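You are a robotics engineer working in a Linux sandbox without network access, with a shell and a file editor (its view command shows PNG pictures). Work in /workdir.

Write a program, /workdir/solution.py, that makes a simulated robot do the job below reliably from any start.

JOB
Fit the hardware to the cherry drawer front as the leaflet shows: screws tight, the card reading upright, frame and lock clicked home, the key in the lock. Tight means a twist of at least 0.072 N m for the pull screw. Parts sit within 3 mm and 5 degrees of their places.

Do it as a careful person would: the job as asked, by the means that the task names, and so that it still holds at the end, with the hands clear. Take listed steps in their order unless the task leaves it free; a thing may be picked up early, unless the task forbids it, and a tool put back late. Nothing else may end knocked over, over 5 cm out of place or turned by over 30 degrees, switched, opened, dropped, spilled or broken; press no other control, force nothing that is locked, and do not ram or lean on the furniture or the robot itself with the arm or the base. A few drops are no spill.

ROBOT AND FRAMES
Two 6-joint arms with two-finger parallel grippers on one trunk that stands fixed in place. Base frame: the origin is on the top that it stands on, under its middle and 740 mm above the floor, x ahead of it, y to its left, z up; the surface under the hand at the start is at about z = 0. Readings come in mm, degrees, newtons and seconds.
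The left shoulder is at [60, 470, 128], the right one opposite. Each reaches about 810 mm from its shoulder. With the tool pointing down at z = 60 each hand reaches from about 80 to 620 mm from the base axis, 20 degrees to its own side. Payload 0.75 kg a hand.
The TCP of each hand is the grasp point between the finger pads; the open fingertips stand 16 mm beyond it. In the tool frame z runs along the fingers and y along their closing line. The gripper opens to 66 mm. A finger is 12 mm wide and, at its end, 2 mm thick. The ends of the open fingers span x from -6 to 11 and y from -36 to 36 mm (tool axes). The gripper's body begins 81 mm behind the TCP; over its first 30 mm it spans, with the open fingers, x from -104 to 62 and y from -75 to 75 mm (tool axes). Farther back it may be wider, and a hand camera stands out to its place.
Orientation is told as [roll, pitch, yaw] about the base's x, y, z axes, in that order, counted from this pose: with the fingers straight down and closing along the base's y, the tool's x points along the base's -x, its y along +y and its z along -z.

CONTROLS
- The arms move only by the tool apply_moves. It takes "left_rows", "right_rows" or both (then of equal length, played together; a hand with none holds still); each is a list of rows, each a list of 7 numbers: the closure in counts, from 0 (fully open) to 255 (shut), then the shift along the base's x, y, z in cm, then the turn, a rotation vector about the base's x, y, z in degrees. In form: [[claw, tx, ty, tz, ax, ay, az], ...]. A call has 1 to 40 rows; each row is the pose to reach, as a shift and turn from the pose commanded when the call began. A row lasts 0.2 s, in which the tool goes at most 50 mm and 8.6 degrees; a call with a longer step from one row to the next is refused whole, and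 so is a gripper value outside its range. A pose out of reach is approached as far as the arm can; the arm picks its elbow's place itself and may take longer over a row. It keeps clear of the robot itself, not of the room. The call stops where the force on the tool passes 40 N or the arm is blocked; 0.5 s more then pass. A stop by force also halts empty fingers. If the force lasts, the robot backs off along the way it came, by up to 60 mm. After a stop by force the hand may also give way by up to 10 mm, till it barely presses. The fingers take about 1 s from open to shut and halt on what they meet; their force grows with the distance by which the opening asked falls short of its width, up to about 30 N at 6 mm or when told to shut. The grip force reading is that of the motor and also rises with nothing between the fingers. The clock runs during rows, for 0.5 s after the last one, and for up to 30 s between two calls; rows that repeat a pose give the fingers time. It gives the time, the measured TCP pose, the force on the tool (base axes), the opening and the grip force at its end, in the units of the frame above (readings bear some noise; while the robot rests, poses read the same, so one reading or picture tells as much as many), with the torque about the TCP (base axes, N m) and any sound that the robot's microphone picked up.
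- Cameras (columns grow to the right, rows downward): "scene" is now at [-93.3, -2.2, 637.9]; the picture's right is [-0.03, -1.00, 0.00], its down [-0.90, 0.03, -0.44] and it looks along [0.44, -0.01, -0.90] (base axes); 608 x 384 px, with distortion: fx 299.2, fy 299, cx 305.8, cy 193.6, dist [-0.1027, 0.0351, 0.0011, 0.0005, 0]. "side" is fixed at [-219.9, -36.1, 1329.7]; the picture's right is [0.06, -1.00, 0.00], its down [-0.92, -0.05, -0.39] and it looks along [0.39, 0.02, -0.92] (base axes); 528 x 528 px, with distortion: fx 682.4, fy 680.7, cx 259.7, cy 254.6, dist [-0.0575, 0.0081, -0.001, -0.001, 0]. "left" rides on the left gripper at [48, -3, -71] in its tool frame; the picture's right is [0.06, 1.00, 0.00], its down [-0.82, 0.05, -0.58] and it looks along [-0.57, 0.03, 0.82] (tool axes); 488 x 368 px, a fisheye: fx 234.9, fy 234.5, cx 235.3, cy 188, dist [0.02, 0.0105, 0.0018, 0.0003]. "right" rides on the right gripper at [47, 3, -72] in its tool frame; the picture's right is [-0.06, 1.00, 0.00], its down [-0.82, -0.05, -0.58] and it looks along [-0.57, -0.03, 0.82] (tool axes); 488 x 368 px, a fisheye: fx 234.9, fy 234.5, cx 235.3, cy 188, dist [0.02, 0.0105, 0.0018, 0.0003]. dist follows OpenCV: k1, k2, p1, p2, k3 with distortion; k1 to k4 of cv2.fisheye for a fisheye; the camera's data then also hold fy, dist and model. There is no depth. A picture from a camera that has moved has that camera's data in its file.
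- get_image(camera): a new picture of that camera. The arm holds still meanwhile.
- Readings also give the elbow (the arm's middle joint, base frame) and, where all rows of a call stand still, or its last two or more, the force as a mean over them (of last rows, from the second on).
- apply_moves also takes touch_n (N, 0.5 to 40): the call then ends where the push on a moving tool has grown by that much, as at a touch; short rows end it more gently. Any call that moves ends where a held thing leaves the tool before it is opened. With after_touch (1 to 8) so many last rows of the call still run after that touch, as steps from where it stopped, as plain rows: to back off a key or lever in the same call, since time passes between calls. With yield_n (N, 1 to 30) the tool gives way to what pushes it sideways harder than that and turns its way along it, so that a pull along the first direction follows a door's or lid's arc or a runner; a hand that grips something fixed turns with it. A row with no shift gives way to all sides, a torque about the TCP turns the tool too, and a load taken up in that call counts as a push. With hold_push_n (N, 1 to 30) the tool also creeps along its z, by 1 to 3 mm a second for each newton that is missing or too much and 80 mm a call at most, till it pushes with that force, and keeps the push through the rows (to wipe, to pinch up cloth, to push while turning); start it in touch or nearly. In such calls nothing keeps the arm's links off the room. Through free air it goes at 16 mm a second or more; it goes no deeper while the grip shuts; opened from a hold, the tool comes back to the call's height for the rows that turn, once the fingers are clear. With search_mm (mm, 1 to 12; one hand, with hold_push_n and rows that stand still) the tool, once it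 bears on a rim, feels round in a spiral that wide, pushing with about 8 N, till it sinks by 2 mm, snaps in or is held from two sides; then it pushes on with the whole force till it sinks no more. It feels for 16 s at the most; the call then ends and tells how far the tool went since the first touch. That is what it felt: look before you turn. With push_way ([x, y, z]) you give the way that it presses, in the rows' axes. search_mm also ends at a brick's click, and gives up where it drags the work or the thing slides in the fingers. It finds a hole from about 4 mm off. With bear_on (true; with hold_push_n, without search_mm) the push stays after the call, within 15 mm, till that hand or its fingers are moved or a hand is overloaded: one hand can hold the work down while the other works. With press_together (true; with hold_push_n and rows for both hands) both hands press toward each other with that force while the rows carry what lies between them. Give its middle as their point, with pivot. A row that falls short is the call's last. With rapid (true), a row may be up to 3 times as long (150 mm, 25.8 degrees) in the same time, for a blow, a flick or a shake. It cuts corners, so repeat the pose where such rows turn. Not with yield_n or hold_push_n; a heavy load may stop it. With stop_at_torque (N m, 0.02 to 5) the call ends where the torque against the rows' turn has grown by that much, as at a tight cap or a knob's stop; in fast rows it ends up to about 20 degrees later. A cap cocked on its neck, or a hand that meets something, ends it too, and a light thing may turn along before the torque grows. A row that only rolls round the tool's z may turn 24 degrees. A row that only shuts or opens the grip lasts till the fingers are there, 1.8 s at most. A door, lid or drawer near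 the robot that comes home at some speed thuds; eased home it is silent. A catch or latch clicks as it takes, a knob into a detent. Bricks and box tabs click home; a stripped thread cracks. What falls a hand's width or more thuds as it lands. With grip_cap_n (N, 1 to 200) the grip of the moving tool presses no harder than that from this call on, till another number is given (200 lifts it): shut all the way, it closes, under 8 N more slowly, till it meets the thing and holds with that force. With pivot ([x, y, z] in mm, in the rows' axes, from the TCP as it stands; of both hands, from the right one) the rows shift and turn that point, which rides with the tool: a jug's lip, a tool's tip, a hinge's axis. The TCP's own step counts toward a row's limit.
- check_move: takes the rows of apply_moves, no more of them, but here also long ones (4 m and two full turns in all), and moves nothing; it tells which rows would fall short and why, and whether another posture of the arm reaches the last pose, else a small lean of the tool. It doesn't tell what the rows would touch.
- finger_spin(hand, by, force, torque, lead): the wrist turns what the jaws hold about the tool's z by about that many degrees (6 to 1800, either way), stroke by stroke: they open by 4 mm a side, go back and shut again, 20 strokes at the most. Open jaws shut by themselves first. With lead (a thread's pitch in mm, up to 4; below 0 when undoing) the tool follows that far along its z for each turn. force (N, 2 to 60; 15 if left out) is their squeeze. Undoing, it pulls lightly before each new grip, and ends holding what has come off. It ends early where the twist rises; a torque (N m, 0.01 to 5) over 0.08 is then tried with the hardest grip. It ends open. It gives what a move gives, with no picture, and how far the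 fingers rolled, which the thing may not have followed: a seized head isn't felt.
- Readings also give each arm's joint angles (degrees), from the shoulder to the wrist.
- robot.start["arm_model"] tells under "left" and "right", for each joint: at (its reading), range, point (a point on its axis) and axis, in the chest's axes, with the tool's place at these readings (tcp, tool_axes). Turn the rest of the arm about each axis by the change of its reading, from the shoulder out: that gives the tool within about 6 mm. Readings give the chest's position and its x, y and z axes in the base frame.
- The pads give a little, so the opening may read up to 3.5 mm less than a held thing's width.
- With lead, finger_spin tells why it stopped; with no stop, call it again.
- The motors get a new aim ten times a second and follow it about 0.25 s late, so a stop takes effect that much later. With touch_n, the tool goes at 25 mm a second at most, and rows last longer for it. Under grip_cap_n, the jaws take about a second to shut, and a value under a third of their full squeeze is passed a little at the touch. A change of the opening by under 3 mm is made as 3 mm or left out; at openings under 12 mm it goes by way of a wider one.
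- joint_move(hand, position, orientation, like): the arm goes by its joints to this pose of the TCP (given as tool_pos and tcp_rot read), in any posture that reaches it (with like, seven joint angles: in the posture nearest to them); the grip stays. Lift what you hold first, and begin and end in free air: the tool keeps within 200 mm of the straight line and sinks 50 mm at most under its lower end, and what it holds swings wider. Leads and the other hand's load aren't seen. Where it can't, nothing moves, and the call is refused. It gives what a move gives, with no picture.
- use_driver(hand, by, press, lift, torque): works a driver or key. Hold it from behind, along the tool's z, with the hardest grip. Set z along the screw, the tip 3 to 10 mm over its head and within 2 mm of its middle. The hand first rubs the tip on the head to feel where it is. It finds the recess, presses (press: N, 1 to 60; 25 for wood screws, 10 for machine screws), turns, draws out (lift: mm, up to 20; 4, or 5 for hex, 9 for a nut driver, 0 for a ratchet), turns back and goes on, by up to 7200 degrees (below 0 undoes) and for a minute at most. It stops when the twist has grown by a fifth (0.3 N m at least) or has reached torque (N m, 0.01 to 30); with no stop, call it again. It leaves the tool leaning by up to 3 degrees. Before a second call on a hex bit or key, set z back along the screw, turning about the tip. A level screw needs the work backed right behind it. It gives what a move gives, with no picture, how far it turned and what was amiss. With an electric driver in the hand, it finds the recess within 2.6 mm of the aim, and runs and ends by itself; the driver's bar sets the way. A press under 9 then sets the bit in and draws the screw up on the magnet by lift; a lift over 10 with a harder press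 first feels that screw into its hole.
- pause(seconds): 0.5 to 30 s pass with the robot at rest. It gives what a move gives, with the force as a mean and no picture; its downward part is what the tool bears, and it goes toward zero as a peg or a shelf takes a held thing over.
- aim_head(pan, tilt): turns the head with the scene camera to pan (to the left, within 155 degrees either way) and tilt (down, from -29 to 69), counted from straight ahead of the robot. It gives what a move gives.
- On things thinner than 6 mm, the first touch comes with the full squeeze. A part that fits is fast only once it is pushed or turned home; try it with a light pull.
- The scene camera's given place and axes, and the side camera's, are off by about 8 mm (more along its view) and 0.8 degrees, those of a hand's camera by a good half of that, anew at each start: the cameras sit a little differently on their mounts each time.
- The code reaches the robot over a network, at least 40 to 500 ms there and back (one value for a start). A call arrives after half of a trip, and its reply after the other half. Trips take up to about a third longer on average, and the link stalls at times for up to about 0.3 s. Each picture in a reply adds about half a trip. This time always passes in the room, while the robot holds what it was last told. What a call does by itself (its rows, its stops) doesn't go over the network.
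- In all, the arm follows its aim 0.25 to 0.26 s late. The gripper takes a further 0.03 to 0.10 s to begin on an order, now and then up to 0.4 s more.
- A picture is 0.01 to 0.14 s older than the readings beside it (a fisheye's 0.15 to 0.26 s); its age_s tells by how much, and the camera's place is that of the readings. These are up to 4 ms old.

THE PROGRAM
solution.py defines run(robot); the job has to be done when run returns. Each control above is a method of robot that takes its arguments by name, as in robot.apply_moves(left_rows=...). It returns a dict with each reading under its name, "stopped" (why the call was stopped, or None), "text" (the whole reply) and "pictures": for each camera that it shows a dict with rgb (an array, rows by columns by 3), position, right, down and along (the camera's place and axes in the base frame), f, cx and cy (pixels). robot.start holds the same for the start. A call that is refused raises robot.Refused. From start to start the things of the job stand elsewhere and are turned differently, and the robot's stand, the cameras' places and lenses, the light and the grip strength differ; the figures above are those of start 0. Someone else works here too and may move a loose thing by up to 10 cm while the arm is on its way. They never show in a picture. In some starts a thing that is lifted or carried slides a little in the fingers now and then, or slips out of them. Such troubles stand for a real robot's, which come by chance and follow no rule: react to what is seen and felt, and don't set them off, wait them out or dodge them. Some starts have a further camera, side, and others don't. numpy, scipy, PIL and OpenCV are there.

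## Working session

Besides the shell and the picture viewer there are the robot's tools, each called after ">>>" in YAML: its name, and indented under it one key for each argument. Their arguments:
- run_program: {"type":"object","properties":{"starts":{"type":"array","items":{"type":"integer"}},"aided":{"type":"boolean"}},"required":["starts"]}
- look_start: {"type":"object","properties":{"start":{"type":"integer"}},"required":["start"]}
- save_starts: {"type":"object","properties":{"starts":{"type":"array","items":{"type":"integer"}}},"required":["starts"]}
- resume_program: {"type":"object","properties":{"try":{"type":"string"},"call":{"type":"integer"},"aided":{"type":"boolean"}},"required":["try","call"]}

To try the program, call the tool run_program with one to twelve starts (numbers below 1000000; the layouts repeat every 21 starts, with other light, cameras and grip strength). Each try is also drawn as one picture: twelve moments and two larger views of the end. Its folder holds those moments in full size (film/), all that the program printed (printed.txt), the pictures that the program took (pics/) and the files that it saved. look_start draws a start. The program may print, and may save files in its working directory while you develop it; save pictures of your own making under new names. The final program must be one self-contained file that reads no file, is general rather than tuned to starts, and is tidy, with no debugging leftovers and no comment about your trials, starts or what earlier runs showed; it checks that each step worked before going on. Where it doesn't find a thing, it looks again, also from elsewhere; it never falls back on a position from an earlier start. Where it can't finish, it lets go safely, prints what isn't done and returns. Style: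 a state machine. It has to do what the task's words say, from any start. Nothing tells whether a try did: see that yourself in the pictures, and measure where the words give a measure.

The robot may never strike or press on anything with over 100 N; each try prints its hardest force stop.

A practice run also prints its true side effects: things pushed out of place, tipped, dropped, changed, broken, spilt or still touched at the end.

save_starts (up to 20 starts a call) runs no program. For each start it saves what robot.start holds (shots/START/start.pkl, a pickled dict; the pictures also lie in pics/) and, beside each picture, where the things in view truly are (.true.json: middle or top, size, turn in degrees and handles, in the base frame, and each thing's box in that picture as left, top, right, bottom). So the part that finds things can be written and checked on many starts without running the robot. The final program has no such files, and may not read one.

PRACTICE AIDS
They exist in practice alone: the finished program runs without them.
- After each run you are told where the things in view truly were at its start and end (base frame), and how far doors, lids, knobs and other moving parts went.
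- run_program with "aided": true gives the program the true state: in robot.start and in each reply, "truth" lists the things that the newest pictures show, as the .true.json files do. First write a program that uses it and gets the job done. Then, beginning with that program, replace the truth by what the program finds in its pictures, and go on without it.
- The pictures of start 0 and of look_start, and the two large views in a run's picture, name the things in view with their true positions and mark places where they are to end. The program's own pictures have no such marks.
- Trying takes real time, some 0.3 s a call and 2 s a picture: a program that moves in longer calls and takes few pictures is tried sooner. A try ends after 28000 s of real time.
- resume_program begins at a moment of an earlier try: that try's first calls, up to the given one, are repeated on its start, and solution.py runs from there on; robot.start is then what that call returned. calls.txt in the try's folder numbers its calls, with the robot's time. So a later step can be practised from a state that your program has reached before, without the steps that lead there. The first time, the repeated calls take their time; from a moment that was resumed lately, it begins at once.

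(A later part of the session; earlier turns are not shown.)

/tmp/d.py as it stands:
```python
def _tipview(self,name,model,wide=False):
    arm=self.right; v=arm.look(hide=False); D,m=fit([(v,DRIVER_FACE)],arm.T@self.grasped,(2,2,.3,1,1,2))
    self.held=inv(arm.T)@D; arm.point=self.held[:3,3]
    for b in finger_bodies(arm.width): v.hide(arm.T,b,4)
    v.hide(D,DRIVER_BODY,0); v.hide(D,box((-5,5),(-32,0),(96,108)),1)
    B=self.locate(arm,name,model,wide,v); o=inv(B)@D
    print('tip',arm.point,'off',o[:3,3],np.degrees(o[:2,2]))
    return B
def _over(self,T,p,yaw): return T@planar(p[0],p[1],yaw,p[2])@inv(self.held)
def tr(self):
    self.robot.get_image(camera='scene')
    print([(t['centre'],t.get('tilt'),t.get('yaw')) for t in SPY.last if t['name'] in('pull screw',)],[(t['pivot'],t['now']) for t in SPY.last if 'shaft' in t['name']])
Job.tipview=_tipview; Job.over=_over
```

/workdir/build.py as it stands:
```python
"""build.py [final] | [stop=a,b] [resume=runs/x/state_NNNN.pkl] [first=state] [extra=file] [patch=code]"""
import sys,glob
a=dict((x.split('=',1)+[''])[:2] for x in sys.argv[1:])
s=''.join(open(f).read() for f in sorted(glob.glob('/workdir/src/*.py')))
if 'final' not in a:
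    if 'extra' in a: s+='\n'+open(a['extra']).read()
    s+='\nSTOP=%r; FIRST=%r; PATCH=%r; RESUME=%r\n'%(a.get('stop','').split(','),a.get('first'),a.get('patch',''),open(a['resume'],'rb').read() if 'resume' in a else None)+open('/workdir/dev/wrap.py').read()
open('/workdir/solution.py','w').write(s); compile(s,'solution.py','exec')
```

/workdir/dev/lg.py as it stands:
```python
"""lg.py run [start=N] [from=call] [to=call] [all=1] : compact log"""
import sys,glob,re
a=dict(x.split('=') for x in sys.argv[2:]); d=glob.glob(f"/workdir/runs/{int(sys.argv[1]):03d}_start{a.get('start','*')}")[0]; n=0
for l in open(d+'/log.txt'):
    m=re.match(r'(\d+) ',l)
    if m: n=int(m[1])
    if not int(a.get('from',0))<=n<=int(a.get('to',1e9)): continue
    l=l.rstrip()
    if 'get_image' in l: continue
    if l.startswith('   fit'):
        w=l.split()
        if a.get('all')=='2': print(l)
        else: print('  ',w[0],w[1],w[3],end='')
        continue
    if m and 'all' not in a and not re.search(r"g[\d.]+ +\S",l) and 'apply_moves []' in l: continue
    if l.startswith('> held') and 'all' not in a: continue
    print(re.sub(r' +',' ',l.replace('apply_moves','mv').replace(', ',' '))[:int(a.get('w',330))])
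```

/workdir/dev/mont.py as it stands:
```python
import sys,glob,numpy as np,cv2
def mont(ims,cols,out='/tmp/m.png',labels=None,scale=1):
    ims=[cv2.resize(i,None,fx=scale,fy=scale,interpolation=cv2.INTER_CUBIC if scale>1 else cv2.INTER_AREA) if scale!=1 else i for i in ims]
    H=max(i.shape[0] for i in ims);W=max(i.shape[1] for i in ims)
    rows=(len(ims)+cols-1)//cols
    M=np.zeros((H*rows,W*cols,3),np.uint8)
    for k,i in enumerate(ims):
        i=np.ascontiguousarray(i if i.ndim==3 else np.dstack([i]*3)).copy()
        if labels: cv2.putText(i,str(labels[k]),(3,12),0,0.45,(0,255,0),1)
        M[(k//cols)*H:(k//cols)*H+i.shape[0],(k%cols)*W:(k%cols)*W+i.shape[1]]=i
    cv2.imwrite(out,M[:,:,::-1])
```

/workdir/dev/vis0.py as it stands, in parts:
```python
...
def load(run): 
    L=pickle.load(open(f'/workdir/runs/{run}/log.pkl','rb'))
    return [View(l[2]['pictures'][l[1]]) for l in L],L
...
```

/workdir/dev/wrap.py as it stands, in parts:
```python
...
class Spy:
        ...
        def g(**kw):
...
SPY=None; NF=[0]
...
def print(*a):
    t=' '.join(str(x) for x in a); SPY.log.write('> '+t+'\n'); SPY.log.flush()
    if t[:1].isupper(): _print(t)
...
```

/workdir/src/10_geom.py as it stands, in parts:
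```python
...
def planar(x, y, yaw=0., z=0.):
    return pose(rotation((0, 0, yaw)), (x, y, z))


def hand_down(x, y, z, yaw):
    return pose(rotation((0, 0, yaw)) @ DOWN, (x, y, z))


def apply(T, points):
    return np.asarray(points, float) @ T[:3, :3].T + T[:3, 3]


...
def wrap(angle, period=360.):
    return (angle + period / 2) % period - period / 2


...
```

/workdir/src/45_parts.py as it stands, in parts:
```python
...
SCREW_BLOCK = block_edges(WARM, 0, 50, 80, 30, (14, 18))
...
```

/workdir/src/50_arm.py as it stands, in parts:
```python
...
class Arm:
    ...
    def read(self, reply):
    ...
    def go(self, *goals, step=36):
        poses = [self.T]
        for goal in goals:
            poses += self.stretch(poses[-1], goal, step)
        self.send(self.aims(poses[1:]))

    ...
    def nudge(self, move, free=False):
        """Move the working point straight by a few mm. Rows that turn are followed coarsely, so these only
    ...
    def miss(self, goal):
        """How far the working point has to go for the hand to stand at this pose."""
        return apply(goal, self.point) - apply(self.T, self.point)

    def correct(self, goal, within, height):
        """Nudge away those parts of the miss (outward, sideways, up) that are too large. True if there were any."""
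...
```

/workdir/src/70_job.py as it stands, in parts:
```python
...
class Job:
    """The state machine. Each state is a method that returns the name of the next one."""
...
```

```bash
cd /workdir && cat /tmp/d.py - > /tmp/x.py <<'E'
def tr(self):
    self.robot.get_image(camera='scene')
    print('truth',self.right.miss(self.G),[(t['centre'],t.get('tilt'),t.get('yaw')) for t in SPY.last if t['name'] in('pull screw',)],[(t['pivot'],t['now']) for t in SPY.last if 'shaft' in t['name']])
def _peek2(self):
    arm=self.right; B=self.places['screws']; self.grasped=self.held; arm.load=3.4
    arm.go(self.over(B,(45,20,88),-90),step=30)
    B=self.tipview('screws',SCREW_BLOCK,True)
    for y in (20,):
        arm.go(self.over(B,(0,y,52),-90),step=20)
        for z in (46,43):
            B=self.tipview('screws',SCREW_BLOCK)
            for i in range(7):
                if not arm.correct(self.over(B,(0,y,z),-90),.3,.8): break
        self.G=self.over(B,(0,y,43),-90)
        tr(self)
        for z in (41,39.5,38,37,36,35,34):
            arm.nudge(arm.miss(self.over(B,(0,y,z),-90))); tr(self)
            if abs([t['now'] for t in SPY.last if 'shaft' in t['name']][0])>30: break
        self.tipview('screws',SCREW_BLOCK)
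        for z in (41,43,46,50,55,60):
            arm.nudge(arm.miss(self.over(B,(0,y,z),-90))); tr(self)
        self.tipview('screws',SCREW_BLOCK)
    return 'done'
Job.peek2=_peek2
E
python3 build.py resume=runs/034_start0/state_0108.pkl extra=/tmp/x.py
```

```text
(no output)
```

>>> resume_program:
  try: "034_start0"
  call: 126
  aided: true

```text
start 0: the program ran to its end; ended at 235 s after 40 calls; force stops 0; side effects: hw drivers power is still touched; picture: runs/046_start0/film.png
truly, at the start (base frame, mm): cherry drawer front middle [232.0, -15.0, 10.0], turned -83.0 degrees; pull backplate middle [387.0, 289.0, 26.0], turned -88.0 degrees; drawer pull middle [503.0, 293.0, 31.0], turned -88.0 degrees; label card middle [183.0, -358.0, 31.0], turned -52.0 degrees; lock ring middle [328.0, 288.0, 26.0], turned -88.0 degrees; drawer key middle [331.0, 228.0, 25.0], turned -88.0 degrees; pull screw middle [234.0, -257.0, 32.0], turned -78.0 degrees; pull screw middle [273.0, -249.0, 32.0], turned -78.0 degrees; card frame middle [448.0, 291.0, 16.0], turned -88.0 degrees; drawer lock middle [326.0, 348.0, 16.0], turned -88.0 degrees; hardware board middle [413.0, 290.0, 14.0], turned -88.0 degrees; electric cross screwdriver middle [382.0, -285.0, 159.0], turned -99.0 degrees; way bar (green end pushed in: it drives in; red: o middle [377.0, -284.0, 108.0], slid to 5.0 (shut -5.0, open 5.0); electric cross screwdriver shaft middle [383.0, -285.0, 55.0], turned to -0.0 degrees (shut 0.0, open 360.0); screw block middle [253.0, -253.0, 15.0], turned -78.0 degrees; cross screwdriver middle [370.0, -367.0, 101.0], turned -99.0 degrees
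truly, at the end (base frame, mm): cherry drawer front middle [253.0, 3.0, 10.0], turned -5.0 degrees; pull backplate middle [251.0, -31.0, 21.0], turned -5.0 degrees; drawer pull middle [250.0, -31.0, 37.0], turned -5.0 degrees; label card middle [183.0, -358.0, 31.0], turned -52.0 degrees; lock ring middle [328.0, 288.0, 26.0], turned -88.0 degrees; drawer key middle [330.0, 228.0, 25.0], turned -88.0 degrees; pull screw middle [273.0, -249.0, 32.0], turned 63.0 degrees; card frame middle [448.0, 291.0, 16.0], turned -88.0 degrees; drawer lock middle [326.0, 348.0, 16.0], turned -88.0 degrees; electric cross screwdriver middle [270.0, -249.0, 214.0], turned -168.0 degrees; way bar (green end pushed in: it drives in; red: o middle [270.0, -244.0, 163.0], slid to 5.0 (shut -5.0, open 5.0); electric cross screwdriver shaft middle [271.0, -249.0, 110.0], turned to -223.5 degrees (shut 0.0, open 360.0); cross screwdriver middle [370.0, -367.0, 101.0], turned -99.0 degrees; screw block middle [253.0, -253.0, 15.0], turned -79.0 degrees; tool block middle [376.0, -327.0, 35.0], turned -99.0 degrees; card rest middle [183.0, -358.0, 15.0], turned -52.0 degrees
truly, parts that move: way bar (green end pushed in: it drives in; red: o slides from -5 (shut) to 5 (open) mm: 5 at the start, 5 to 5 on the way, 5 at the end; electric cross screwdriver shaft turns from 0 (shut) to 360 (open) degrees: -0 at the start, -223.5 to 0.2 on the way, -223.5 at the end
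```

```bash
cd /workdir && python3 dev/lg.py 46 w=200
```

```text
109 190.9 pause [('seconds' 0.5)]
110 192.0 pause [('seconds' 0.5)]
=== peek2 after call 110 t=192.0
   fit1 _tipview 0.94   fit2 locate 1.00> tip [ -2.7 1.36 163.61] off [37.47 18.86 85.19] [0.46 0.3 ]
   fit3 _tipview 0.97   fit4 locate 1.00> tip [ -2.69 1.52 163.61] off [-0.13 19.56 52.78] [-0.02 0.09]
   fit5 _tipview 0.95   fit6 locate 1.00> tip [ -2.69 1.45 163.61] off [ 0.32 19.88 46.8 ] [0.07 0.12]
> truth [-0.16 0.01 0. ] [([273.0 -249.0 32.0] 0 -78.0)] [([273.0 -248.0 45.0] 0.2)]
> truth [-0.84 -0.04 1.5 ] [([273.0 -249.0 32.0] 0 -78.0)] [([273.0 -248.0 44.0] 0.2)]
> truth [-0.74 -0.14 2.4 ] [([273.0 -249.0 32.0] 0 -78.0)] [([273.0 -248.0 43.0] 0.2)]
> truth [-0.54 0.06 4.3 ] [([273.0 -249.0 32.0] 2 -78.0)] [([273.0 -248.0 40.0] 0.2)]
> truth [-0.52 -0.7 5.1 ] [([273.0 -248.0 32.0] 4 -78.0)] [([273.0 -248.0 40.0] 0.2)]
> truth [-1.36 -0.08 5. ] [([273.0 -249.0 32.0] 5 148.0)] [([274.0 -248.0 40.0] -140.6)]
   fit7 _tipview 0.95   fit8 locate 1.00> tip [ -2.79 1.52 163.62] off [ 0.24 21.3 38.58] [ 0.05 -0.3 ]
> truth [ 0.2 -0.16 2.1 ] [([273.0 -249.0 32.0] 0 63.0)] [([272.0 -248.0 43.0] -223.5)]
> truth [-0.26 0.52 0.2 ] [([273.0 -249.0 32.0] 0 63.0)] [([273.0 -249.0 45.0] -223.5)]
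> truth [ 0.42 -0.03 -3. ] [([273.0 -249.0 32.0] 0 63.0)] [([272.0 -249.0 48.0] -223.5)]
> truth [ 0.12 -0.13 -7.1 ] [([273.0 -249.0 32.0] 0 63.0)] [([273.0 -248.0 52.0] -223.5)]
> truth [ 0.54 0.51 -11.9 ] [([273.0 -249.0 32.0] 0 63.0)] [([272.0 -249.0 57.0] -223.5)]
> truth [ 0.34 0.21 -15.7 ] [([273.0 -249.0 32.0] 0 63.0)] [([272.0 -249.0 61.0] -223.5)]
   fit9 _tipview 0.97   fit10 locate 0.96> tip [ -2.78 1.39 163.62] off [ 0.22 19.17 58.63] [-0.16 0.13]
real 64 s
```

```bash
cd /workdir && cat /tmp/d.py - > /tmp/x.py <<'E'
def tr(self):
    self.robot.get_image(camera='scene')
    print('truth',self.right.miss(self.G),[(t['centre'],t.get('tilt'),t.get('yaw')) for t in SPY.last if t['name'] in('pull screw',)],[(t['pivot'],t['now']) for t in SPY.last if 'shaft' in t['name']])
def _peek2(self):
    arm=self.right; B=self.places['screws']; self.grasped=self.held; arm.load=3.4
    arm.go(self.over(B,(45,20,88),-90),step=30)
    B=self.tipview('screws',SCREW_BLOCK,True)
    for y in (20,):
        arm.go(self.over(B,(0,y,52),-90),step=20)
        for z in (46,44.5):
            B=self.tipview('screws',SCREW_BLOCK)
            for i in range(7):
                if not arm.correct(self.over(B,(0,y,z),-90),.3,.8): break
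        self.G=self.over(B,(0,y,43),-90)
        tr(self)
        arm.read(self.robot.use_driver(hand='right',by=360,press=8,lift=20)); print(arm.reply['text'][:200]); tr(self)
        self.tipview('screws',SCREW_BLOCK)
    return 'done'
Job.peek2=_peek2
E
python3 build.py resume=runs/034_start0/state_0108.pkl extra=/tmp/x.py
```

```text
(no output)
```

>>> resume_program:
  try: "034_start0"
  call: 126
  aided: true

```text
start 0: the program ran to its end; ended at 250 s after 21 calls; force stops 0; side effects: hw drivers power is still touched; picture: runs/047_start0/film.png
truly, at the start (base frame, mm): cherry drawer front middle [232.0, -15.0, 10.0], turned -83.0 degrees; pull backplate middle [387.0, 289.0, 26.0], turned -88.0 degrees; drawer pull middle [503.0, 293.0, 31.0], turned -88.0 degrees; label card middle [183.0, -358.0, 31.0], turned -52.0 degrees; lock ring middle [328.0, 288.0, 26.0], turned -88.0 degrees; drawer key middle [331.0, 228.0, 25.0], turned -88.0 degrees; pull screw middle [234.0, -257.0, 32.0], turned -78.0 degrees; pull screw middle [273.0, -249.0, 32.0], turned -78.0 degrees; card frame middle [448.0, 291.0, 16.0], turned -88.0 degrees; drawer lock middle [326.0, 348.0, 16.0], turned -88.0 degrees; hardware board middle [413.0, 290.0, 14.0], turned -88.0 degrees; electric cross screwdriver middle [382.0, -285.0, 159.0], turned -99.0 degrees; way bar (green end pushed in: it drives in; red: o middle [377.0, -284.0, 108.0], slid to 5.0 (shut -5.0, open 5.0); electric cross screwdriver shaft middle [383.0, -285.0, 55.0], turned to -0.0 degrees (shut 0.0, open 360.0); screw block middle [253.0, -253.0, 15.0], turned -78.0 degrees; cross screwdriver middle [370.0, -367.0, 101.0], turned -99.0 degrees
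truly, at the end (base frame, mm): cherry drawer front middle [253.0, 3.0, 10.0], turned -5.0 degrees; pull backplate middle [251.0, -31.0, 21.0], turned -5.0 degrees; drawer pull middle [250.0, -31.0, 37.0], turned -5.0 degrees; label card middle [183.0, -358.0, 31.0], turned -52.0 degrees; lock ring middle [328.0, 288.0, 26.0], turned -88.0 degrees; drawer key middle [330.0, 228.0, 25.0], turned -88.0 degrees; pull screw middle [272.0, -250.0, 32.0], turned -92.0 degrees; card frame middle [448.0, 291.0, 16.0], turned -88.0 degrees; drawer lock middle [326.0, 348.0, 16.0], turned -88.0 degrees; electric cross screwdriver middle [248.0, -286.0, 208.0], turned -170.0 degrees; way bar (green end pushed in: it drives in; red: o middle [253.0, -271.0, 160.0], slid to 5.0 (shut -5.0, open 5.0); electric cross screwdriver shaft middle [260.0, -266.0, 107.0], turned to -1792.4 degrees (shut 0.0, open 360.0); cross screwdriver middle [370.0, -367.0, 101.0], turned -99.0 degrees; screw block middle [253.0, -253.0, 15.0], turned -78.0 degrees; card rest middle [183.0, -358.0, 15.0], turned -52.0 degrees; tool block middle [376.0, -327.0, 35.0], turned -99.0 degrees
truly, parts that move: way bar (green end pushed in: it drives in; red: o slides from -5 (shut) to 5 (open) mm: 5 at the start, 5 to 5 on the way, 5 at the end; electric cross screwdriver shaft turns from 0 (shut) to 360 (open) degrees: -0 at the start, -1792.4 to 0.2 on the way, -1792.4 at the end
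```

```bash
cd /workdir && python3 dev/lg.py 47 w=600
```

```text
109 190.9 pause [('seconds' 0.5)]
110 192.0 pause [('seconds' 0.5)]
=== peek2 after call 110 t=192.0
   fit1 _tipview 0.94   fit2 locate 1.00> tip [ -2.69 1.47 163.61] off [37.52 19.51 85.05] [0.48 0.29]
   fit3 _tipview 0.97   fit4 locate 1.00> tip [ -2.7 1.5 163.61] off [-0.27 19.33 53.31] [0.09 0.12]
   fit5 _tipview 0.91   fit6 locate 0.95> tip [ -2.85 1.17 163.64] off [-0.19 19.41 46.46] [0.02 0.14]
> truth [ 0.12 0.25 -1.26] [([273.0 -249.0 32.0] 0 -78.0)] [([273.0 -248.0 46.0] 0.2)]
127 249.7 use_driver [('hand' 'right') ('by' 360) ('press' 8) ('lift' 20)] r [247.3 -291.1 216.3] [7.9 9.9 -78.0] F[-5.4 -5.1 -10.6] w41.7 g29.9 ['turned: 0.0']
> time_s: 249.7
left_tool_pos: [240.9 470.9 298.5]
left_tcp_rot: [-1.5 -0.4 -0.2]
left_contact_force: [-0.4 0.5 1.1]
left_mean force: [0.48 0.2 0.18]
left_moment: [0.04 0.0 -0.02]
left_grip_wi
> truth [ 6.18 7.32 -12.72] [([272.0 -250.0 32.0] 9 -92.0)] [([267.0 -256.0 59.0] -1792.4)]
   fit7 _tipview 0.95   fit8 locate 1.00> tip [ -2.79 1.39 163.62] off [ 7.05 12.66 57.49] [ 9.34 -8.3 ]
real 69 s
```

```bash
cd /workdir; grep -n "fit" runs/033_start0/log.txt | cut -c1-120 | head -20; grep -n "fit" runs/022_start0/log.txt | cut -c1-60 | tail -8; ls runs/033_start0/pics | head -40
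```

```text
8:   fit1 locate match 1.00 d [-0.13 -0.43 -0.49] [-1.04  0.14 -1.11] at [ 251.34 -257.43   -0.49] yaw -79.11 tilt [1.05
11:   fit2 locate match 1.00 d [ 0.36 -0.37  0.02] [ 0.08  0.04 -0.11] at [ 252.53 -257.57   -0.5 ] yaw -79.22 tilt [0.9
14:   fit3 locate match 1.00 d [-0.48 -0.22  0.22] [ 0.19 -0.06  0.11] at [ 256.36 -254.82   -0.34] yaw -79.11 tilt [0.7
17:   fit4 locate match 0.95 d [ 7.35 -1.33 -9.76] [-0.67  0.45 -0.05] at [ 176.21 -371.69   -9.76] yaw -53.05 tilt [0.8
20:   fit5 locate match 0.95 d [ 0.29 -0.03  2.3 ] [ 0.04  0.03 -0.02] at [ 177.59 -371.04   -7.48] yaw -53.07 tilt [ 0.
23:   fit6 locate match 0.95 d [ 1.57 -0.24  0.12] [ 0.06  0.03 -0.12] at [ 177.44 -371.24   -7.36] yaw -53.19 tilt [ 0.
26:   fit7 locate match 0.53 d [ 3.86 -4.65  0.37] [-1.5  -1.32  1.7 ] at [ 381.94 -286.54    0.37] yaw -99.32 tilt [1.7
29:   fit8 locate match 0.52 d [ 0.71  0.36 -1.22] [ 0.01 -0.06 -0.08] at [ 382.14 -287.32   -0.84] yaw -99.40 tilt [1.7
32:   fit9 locate match 0.30 d [-0.73  0.39 -0.73] [-0.05  0.25 -0.53] at [ 384.1  -286.92   -1.64] yaw -99.93 tilt [1.7
37:   fit10 locate match 0.30 d [-0.54  0.76 -0.63] [ 0.06  0.32 -0.31] at [ 382.96 -286.93   -1.5 ] yaw -99.71 tilt [1.
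41:   fit11 _peek match 0.38 d [-0.54  1.88 -0.59] [ 0.14  0.27 -0.17] at [ 384.07 -287.1    -1.49] yaw -99.56 tilt [1.5
64:   fit16 feel match 0.81 d [-0.    0.02  0.16] [-0.07  0.
66:   fit17 locate match 1.00 d [ 1.6   0.01 -0.04] [-0.   -
70:   fit18 feel match 0.90 d [-0.12  0.3   0.3 ] [ 0.64 -0.
72:   fit19 locate match 1.00 d [-0.17 -0.06  0.16] [ 0.01  
76:   fit20 feel match 0.83 d [-0.07  0.07 -0.11] [ 0.93  0.
78:   fit21 locate match 1.00 d [-0.05  0.02  0.06] [-0.02  
82:   fit22 feel match 0.90 d [ 0.93 -0.33  0.13] [-0.94 -0.
84:   fit23 locate match 1.00 d [-0.99  0.07  0.1 ] [-0.01  
134_left.json
134_left.png
141_right.json
141_right.png
143_right.json
143_right.png
146_right.json
146_right.png
148_right.json
148_right.png
150_right.json
150_right.png
152_right.json
152_right.png
155_right.json
155_right.png
157_right.json
157_right.png
159_right.json
159_right.png
162_right.json
162_right.png
164_right.json
164_right.png
```

```bash
cd /workdir && python3 - <<'E'
import cv2,numpy as np
a=cv2.imread('runs/033_start0/pics/146_right.png'); b=cv2.imread('runs/033_start0/pics/134_left.png'); c=cv2.imread('runs/033_start0/pics/152_right.png');d=cv2.imread('runs/033_start0/pics/143_right.png')
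f=lambda i:cv2.resize(i,None,fx=1.5,fy=1.5,interpolation=cv2.INTER_CUBIC)
cv2.imwrite('/tmp/m.png',np.vstack([np.hstack([f(a),f(b)]),np.hstack([f(c),f(d)])]))
E
```

```text
(no output)
```

View /tmp/m.png

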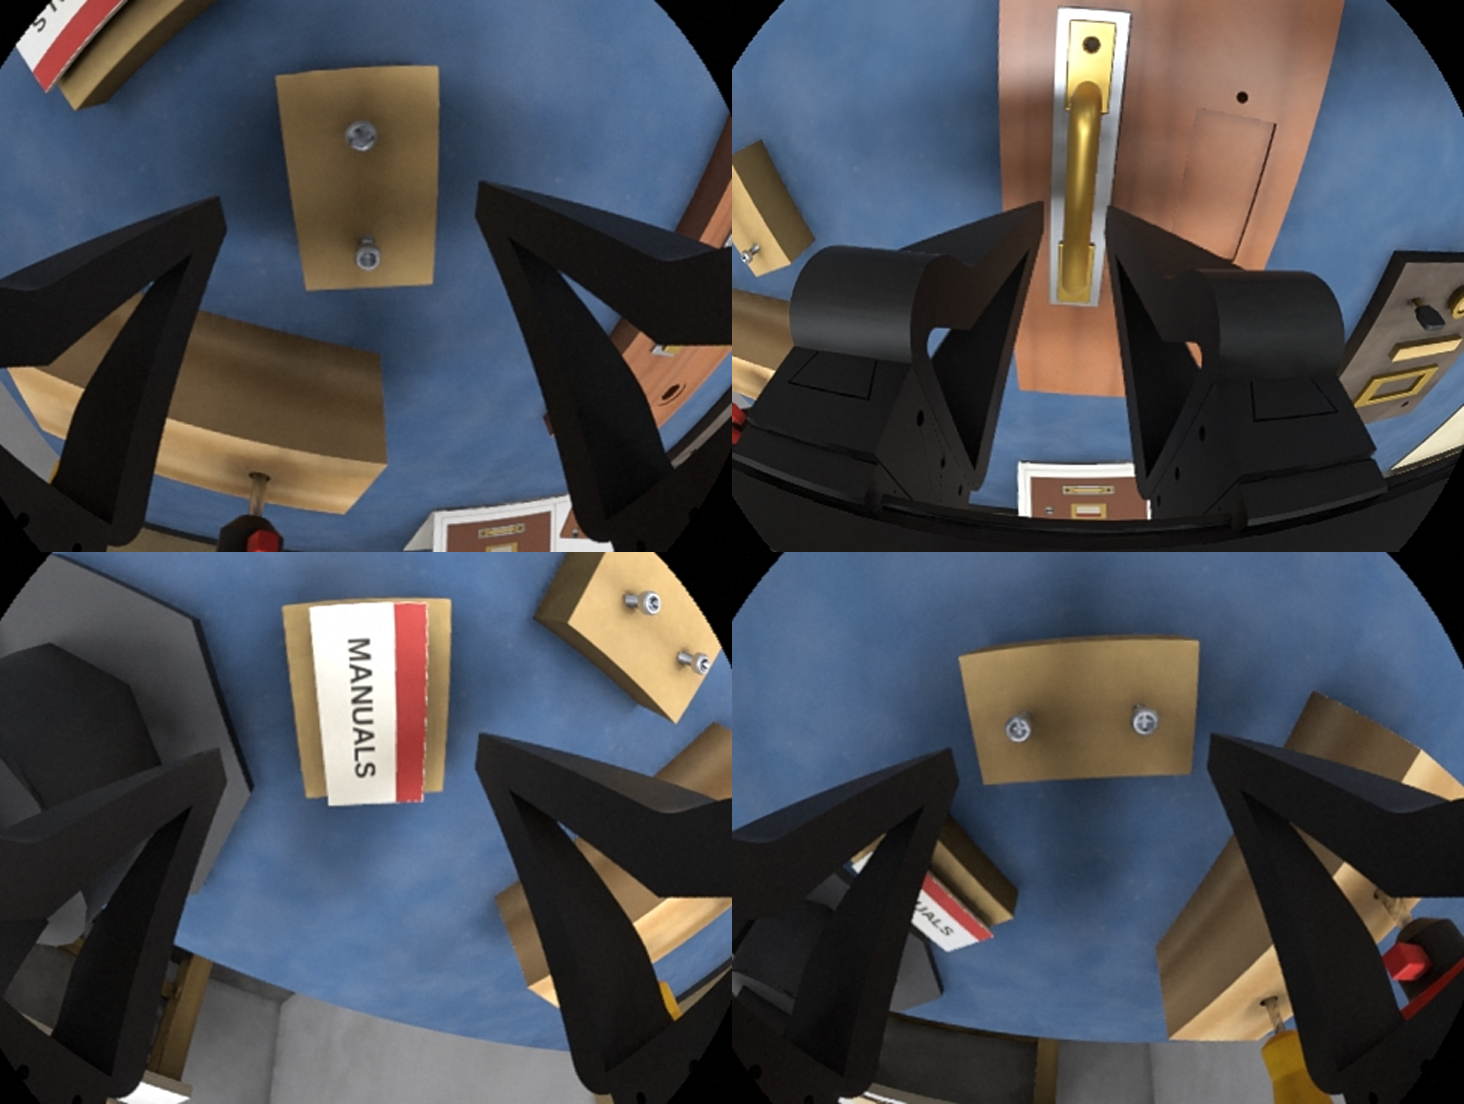

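```bash
cd /workdir && python3 - <<'E'
import cv2,numpy as np
a=cv2.imread('runs/033_start0/pics/146_right.png'); b=cv2.imread('runs/033_start0/pics/134_left.png'); c=cv2.imread('runs/033_start0/pics/152_right.png');d=cv2.imread('runs/033_start0/pics/143_right.png')
f=lambda i,x,y,s=35:cv2.resize(i[y-s:y+s,x-s:x+s],(420,420),interpolation=cv2.INTER_CUBIC)
cv2.imwrite('/tmp/m.png',np.hstack([f(a,243,168,20),f(c,440,50),f(b,238,50,45)]))
E
```

```text
(no output)
```

View /tmp/m.png

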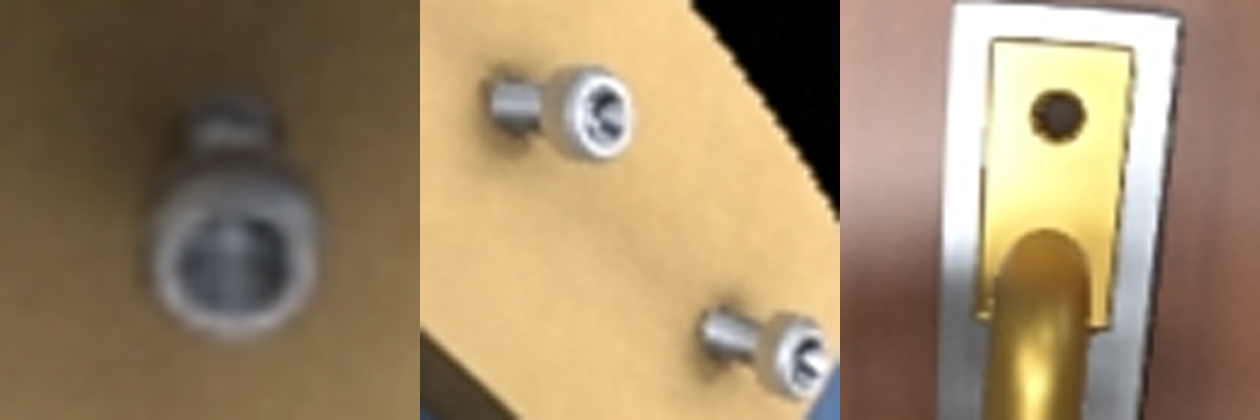

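```bash
cd /workdir && ls shots/0 shots/0/pics; python3 - <<'E'
import json,glob,sys
sys.path.insert(0,'dev')
from lib import *
def truth(n):
    d={}
    for f in glob.glob(f'/workdir/shots/{n}/pics/*.true.json'):
        j=json.load(open(f))
        for t in (j if isinstance(j,list) else j.get('things',j)):
            d.setdefault(t['name'],t)
    return d
def gap(p,yaw,obs):
    T=hand_down(p[0],p[1],0,yaw); g=[]
    for c,r in obs:
        l=apply(inv(T),(*c[:2],0)); g.append(math.hypot(max(-104-l[0],l[0]-62,0),max(abs(l[1])-75,0))-r)
    return min(g)
for n in range(20):
    d=truth(n); e=d['electric cross screwdriver']['centre']; y=d['cross screwdriver']['centre']; obs=[(e,26),(y,16)]
    c=d['label card']; b=d['screw block']; sh=np.array([60,-470])
    ang=lambda p:math.degrees(math.atan2(p[1]+470,p[0]-60))
    s=[apply(planar(*b['centre'][:2],b['yaw']),(0,k,0)) for k in(-20,20)]
    print(n,'card',c['centre'][:2],'r%.0f'%norm(c['centre'][:2]-sh),[(int(wrap(c['yaw']+k-ang(c['centre']))),int(gap(c['centre'],c['yaw']+k,obs))) for k in(0,180)],'| scr',b['centre'][:2],'r%.0f'%norm(b['centre'][:2]-sh),[int(max(gap(p,k,obs) for k in range(0,360,10))) for p in s],'| drv',e[:2],'r%.0f'%norm(e[:2]-sh),int(wrap(d['electric cross screwdriver']['yaw']-ang(e))))
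E
```

```text
shots/0:
pics
start.pkl

shots/0/pics:
000_left.json
000_left.png
000_left.true.json
000_right.json
000_right.png
000_right.true.json
000_scene.json
000_scene.png
000_scene.true.json
000_side.json
000_side.png
000_side.true.json
0 card [183.0, -358.0] r166 [(-94, 53), (85, 73)] | scr [253.0, -253.0] r290 [63, 27] | drv [382.0, -285.0] r371 -128Traceback (most recent call last):
  File "<stdin>", line 17, in <module>
KeyError: 'cross screwdriver'
```

```bash
cd /workdir && cat > dev/clear.py <<'E'
import json
from lib import *
def truth(n):
    d={}
    for f in glob.glob(f'/workdir/shots/{n}/pics/*.true.json'):
        j=json.load(open(f))
        for t in (j if isinstance(j,list) else j.get('things',j)):
            d.setdefault(t['name'],t)
    return d
def gap(p,yaw,obs):
    T=hand_down(p[0],p[1],0,yaw); g=[]
    for c,r in obs:
        l=apply(inv(T),(*c[:2],0)); g.append(math.hypot(max(-104-l[0],l[0]-62,0),max(abs(l[1])-75,0))-r)
    return min(g)
if __name__=='__main__':
 for n in range(20):
  try:
    d=truth(n); E=d['electric cross screwdriver']; e=E['centre']; y=apply(planar(*e[:2],E['yaw']),(84,0,0)); obs=[(e,26),(y,16)]
    c=d['label card']; b=d.get('screw block') or d['pull screw']; sh=np.array([60,-470])
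    ang=lambda p:math.degrees(math.atan2(p[1]+470,p[0]-60))
    s=[apply(planar(*b['centre'][:2],b['yaw']),(0,k,0)) for k in(-20,20)]
    print(n,'card',c['centre'][:2],'r%.0f'%norm(c['centre'][:2]-sh),[(int(wrap(c['yaw']+k-ang(c['centre']))),int(gap(c['centre'],c['yaw']+k,obs))) for k in(0,180)],'| scr',b['centre'][:2],'r%.0f'%norm(b['centre'][:2]-sh),[int(max(gap(p,k,obs) for k in range(0,360,10))) for p in s],'| drv',e[:2],'r%.0f'%norm(e[:2]-sh),int(wrap(E['yaw']-ang(e))))
  except KeyError as x: print(n,x)
E
cd dev; python3 clear.py
```

```text
0 card [183.0, -358.0] r166 [(-94, 51), (85, 72)] | scr [253.0, -253.0] r290 [63, 27] | drv [382.0, -285.0] r371 -128
1 card [285.0, -395.0] r237 [(-117, 1), (62, -23)] | scr [213.0, -255.0] r264 [104, 64] | drv [377.0, -309.0] r356 -115
2 card [138.0, -329.0] r161 [(-114, 207), (65, 232)] | scr [350.0, -304.0] r334 [82, 42] | drv [520.0, -276.0] r499 -138
3 card [312.0, -425.0] r256 [(-111, 68), (68, 46)] | scr [363.0, -298.0] r348 [35, -3] | drv [467.0, -298.0] r442 -102
4 card [188.0, -380.0] r156 [(-109, 182), (70, 182)] | scr [264.0, -266.0] r288 [133, 93] | drv [497.0, -235.0] r496 -151
5 card [176.0, -336.0] r177 [(-104, 125), (75, 148)] | scr [283.0, -300.0] r280 [92, 53] | drv [444.0, -309.0] r416 -116
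6 card [273.0, -427.0] r217 [(-131, 130), (48, 89)] | scr [209.0, -302.0] r225 [152, 115] | drv [415.0, -219.0] r435 -96
7 card [212.0, -414.0] r162 [(-117, 84), (62, 76)] | scr [219.0, -305.0] r229 [116, 76] | drv [401.0, -335.0] r367 -105
8 card [263.0, -351.0] r235 [(-121, 82), (58, 81)] | scr [161.0, -299.0] r199 [217, 178] | drv [447.0, -277.0] r432 -110
9 card [283.0, -262.0] r305 [(-158, 0), (21, -18)] | scr [143.0, -178.0] r304 [186, 147] | drv [395.0, -218.0] r419 -116
10 card [228.0, -431.0] r172 [(-103, 84), (76, 81)] | scr [248.0, -272.0] r273 [78, 42] | drv [396.0, -262.0] r395 -118
11 card [267.0, -390.0] r222 [(-87, 128), (92, 128)] | scr [319.0, -281.0] r321 [95, 57] | drv [483.0, -265.0] r470 -111
12 card [293.0, -418.0] r239 [(-68, 116), (111, 112)] | scr [267.0, -302.0] r267 [99, 66] | drv [418.0, -221.0] r436 -94
13 card [229.0, -419.0] r177 [(-83, 61), (96, 61)] | scr [178.0, -294.0] r212 [141, 109] | drv [388.0, -331.0] r356 -109
14 card [196.0, -357.0] r177 [(-130, 187), (49, 185)] | scr [318.0, -303.0] r307 [100, 60] | drv [484.0, -274.0] r467 -80
15 card [176.0, -376.0] r149 [(-106, 105), (73, 121)] | scr [255.0, -269.0] r280 [121, 82] | drv [430.0, -343.0] r391 -125
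16 card [278.0, -397.0] r230 [(-123, 3), (56, -19)] | scr [209.0, -301.0] r225 [106, 66] | drv [382.0, -324.0] r354 -120
17 card [330.0, -353.0] r294 [(-107, 31), (72, 31)] | scr [219.0, -308.0] r227 [184, 145] | drv [503.0, -301.0] r474 -145
18 card [361.0, -311.0] r340 [(-87, -6), (92, -6)] | scr [207.0, -297.0] r227 [193, 154] | drv [469.0, -310.0] r439 -99
19 card [248.0, -431.0] r192 [(-98, 172), (81, 154)] | scr [203.0, -311.0] r214 [218, 179] | drv [485.0, -255.0] r476 -98
```

```bash
cd /workdir && ls runs/046_start0/film | head -20; python3 - <<'E'
import cv2,numpy as np,glob
fs=sorted(glob.glob('/workdir/runs/046_start0/film/*')); print([cv2.imread(f).shape for f in fs[:2]])
a=cv2.imread(fs[-1]); b=cv2.imread('/workdir/start0/pics/000_scene.png')
cv2.imwrite('/tmp/m.png',a)
E
```

```text
00_187s.png
01_198s.png
02_213s.png
03_215s.png
04_217s.png
05_221s.png
06_223s.png
07_227s.png
08_229s.png
09_231s.png
10_235s.png
11_235s.png
[(400, 640, 3), (400, 640, 3)]
```

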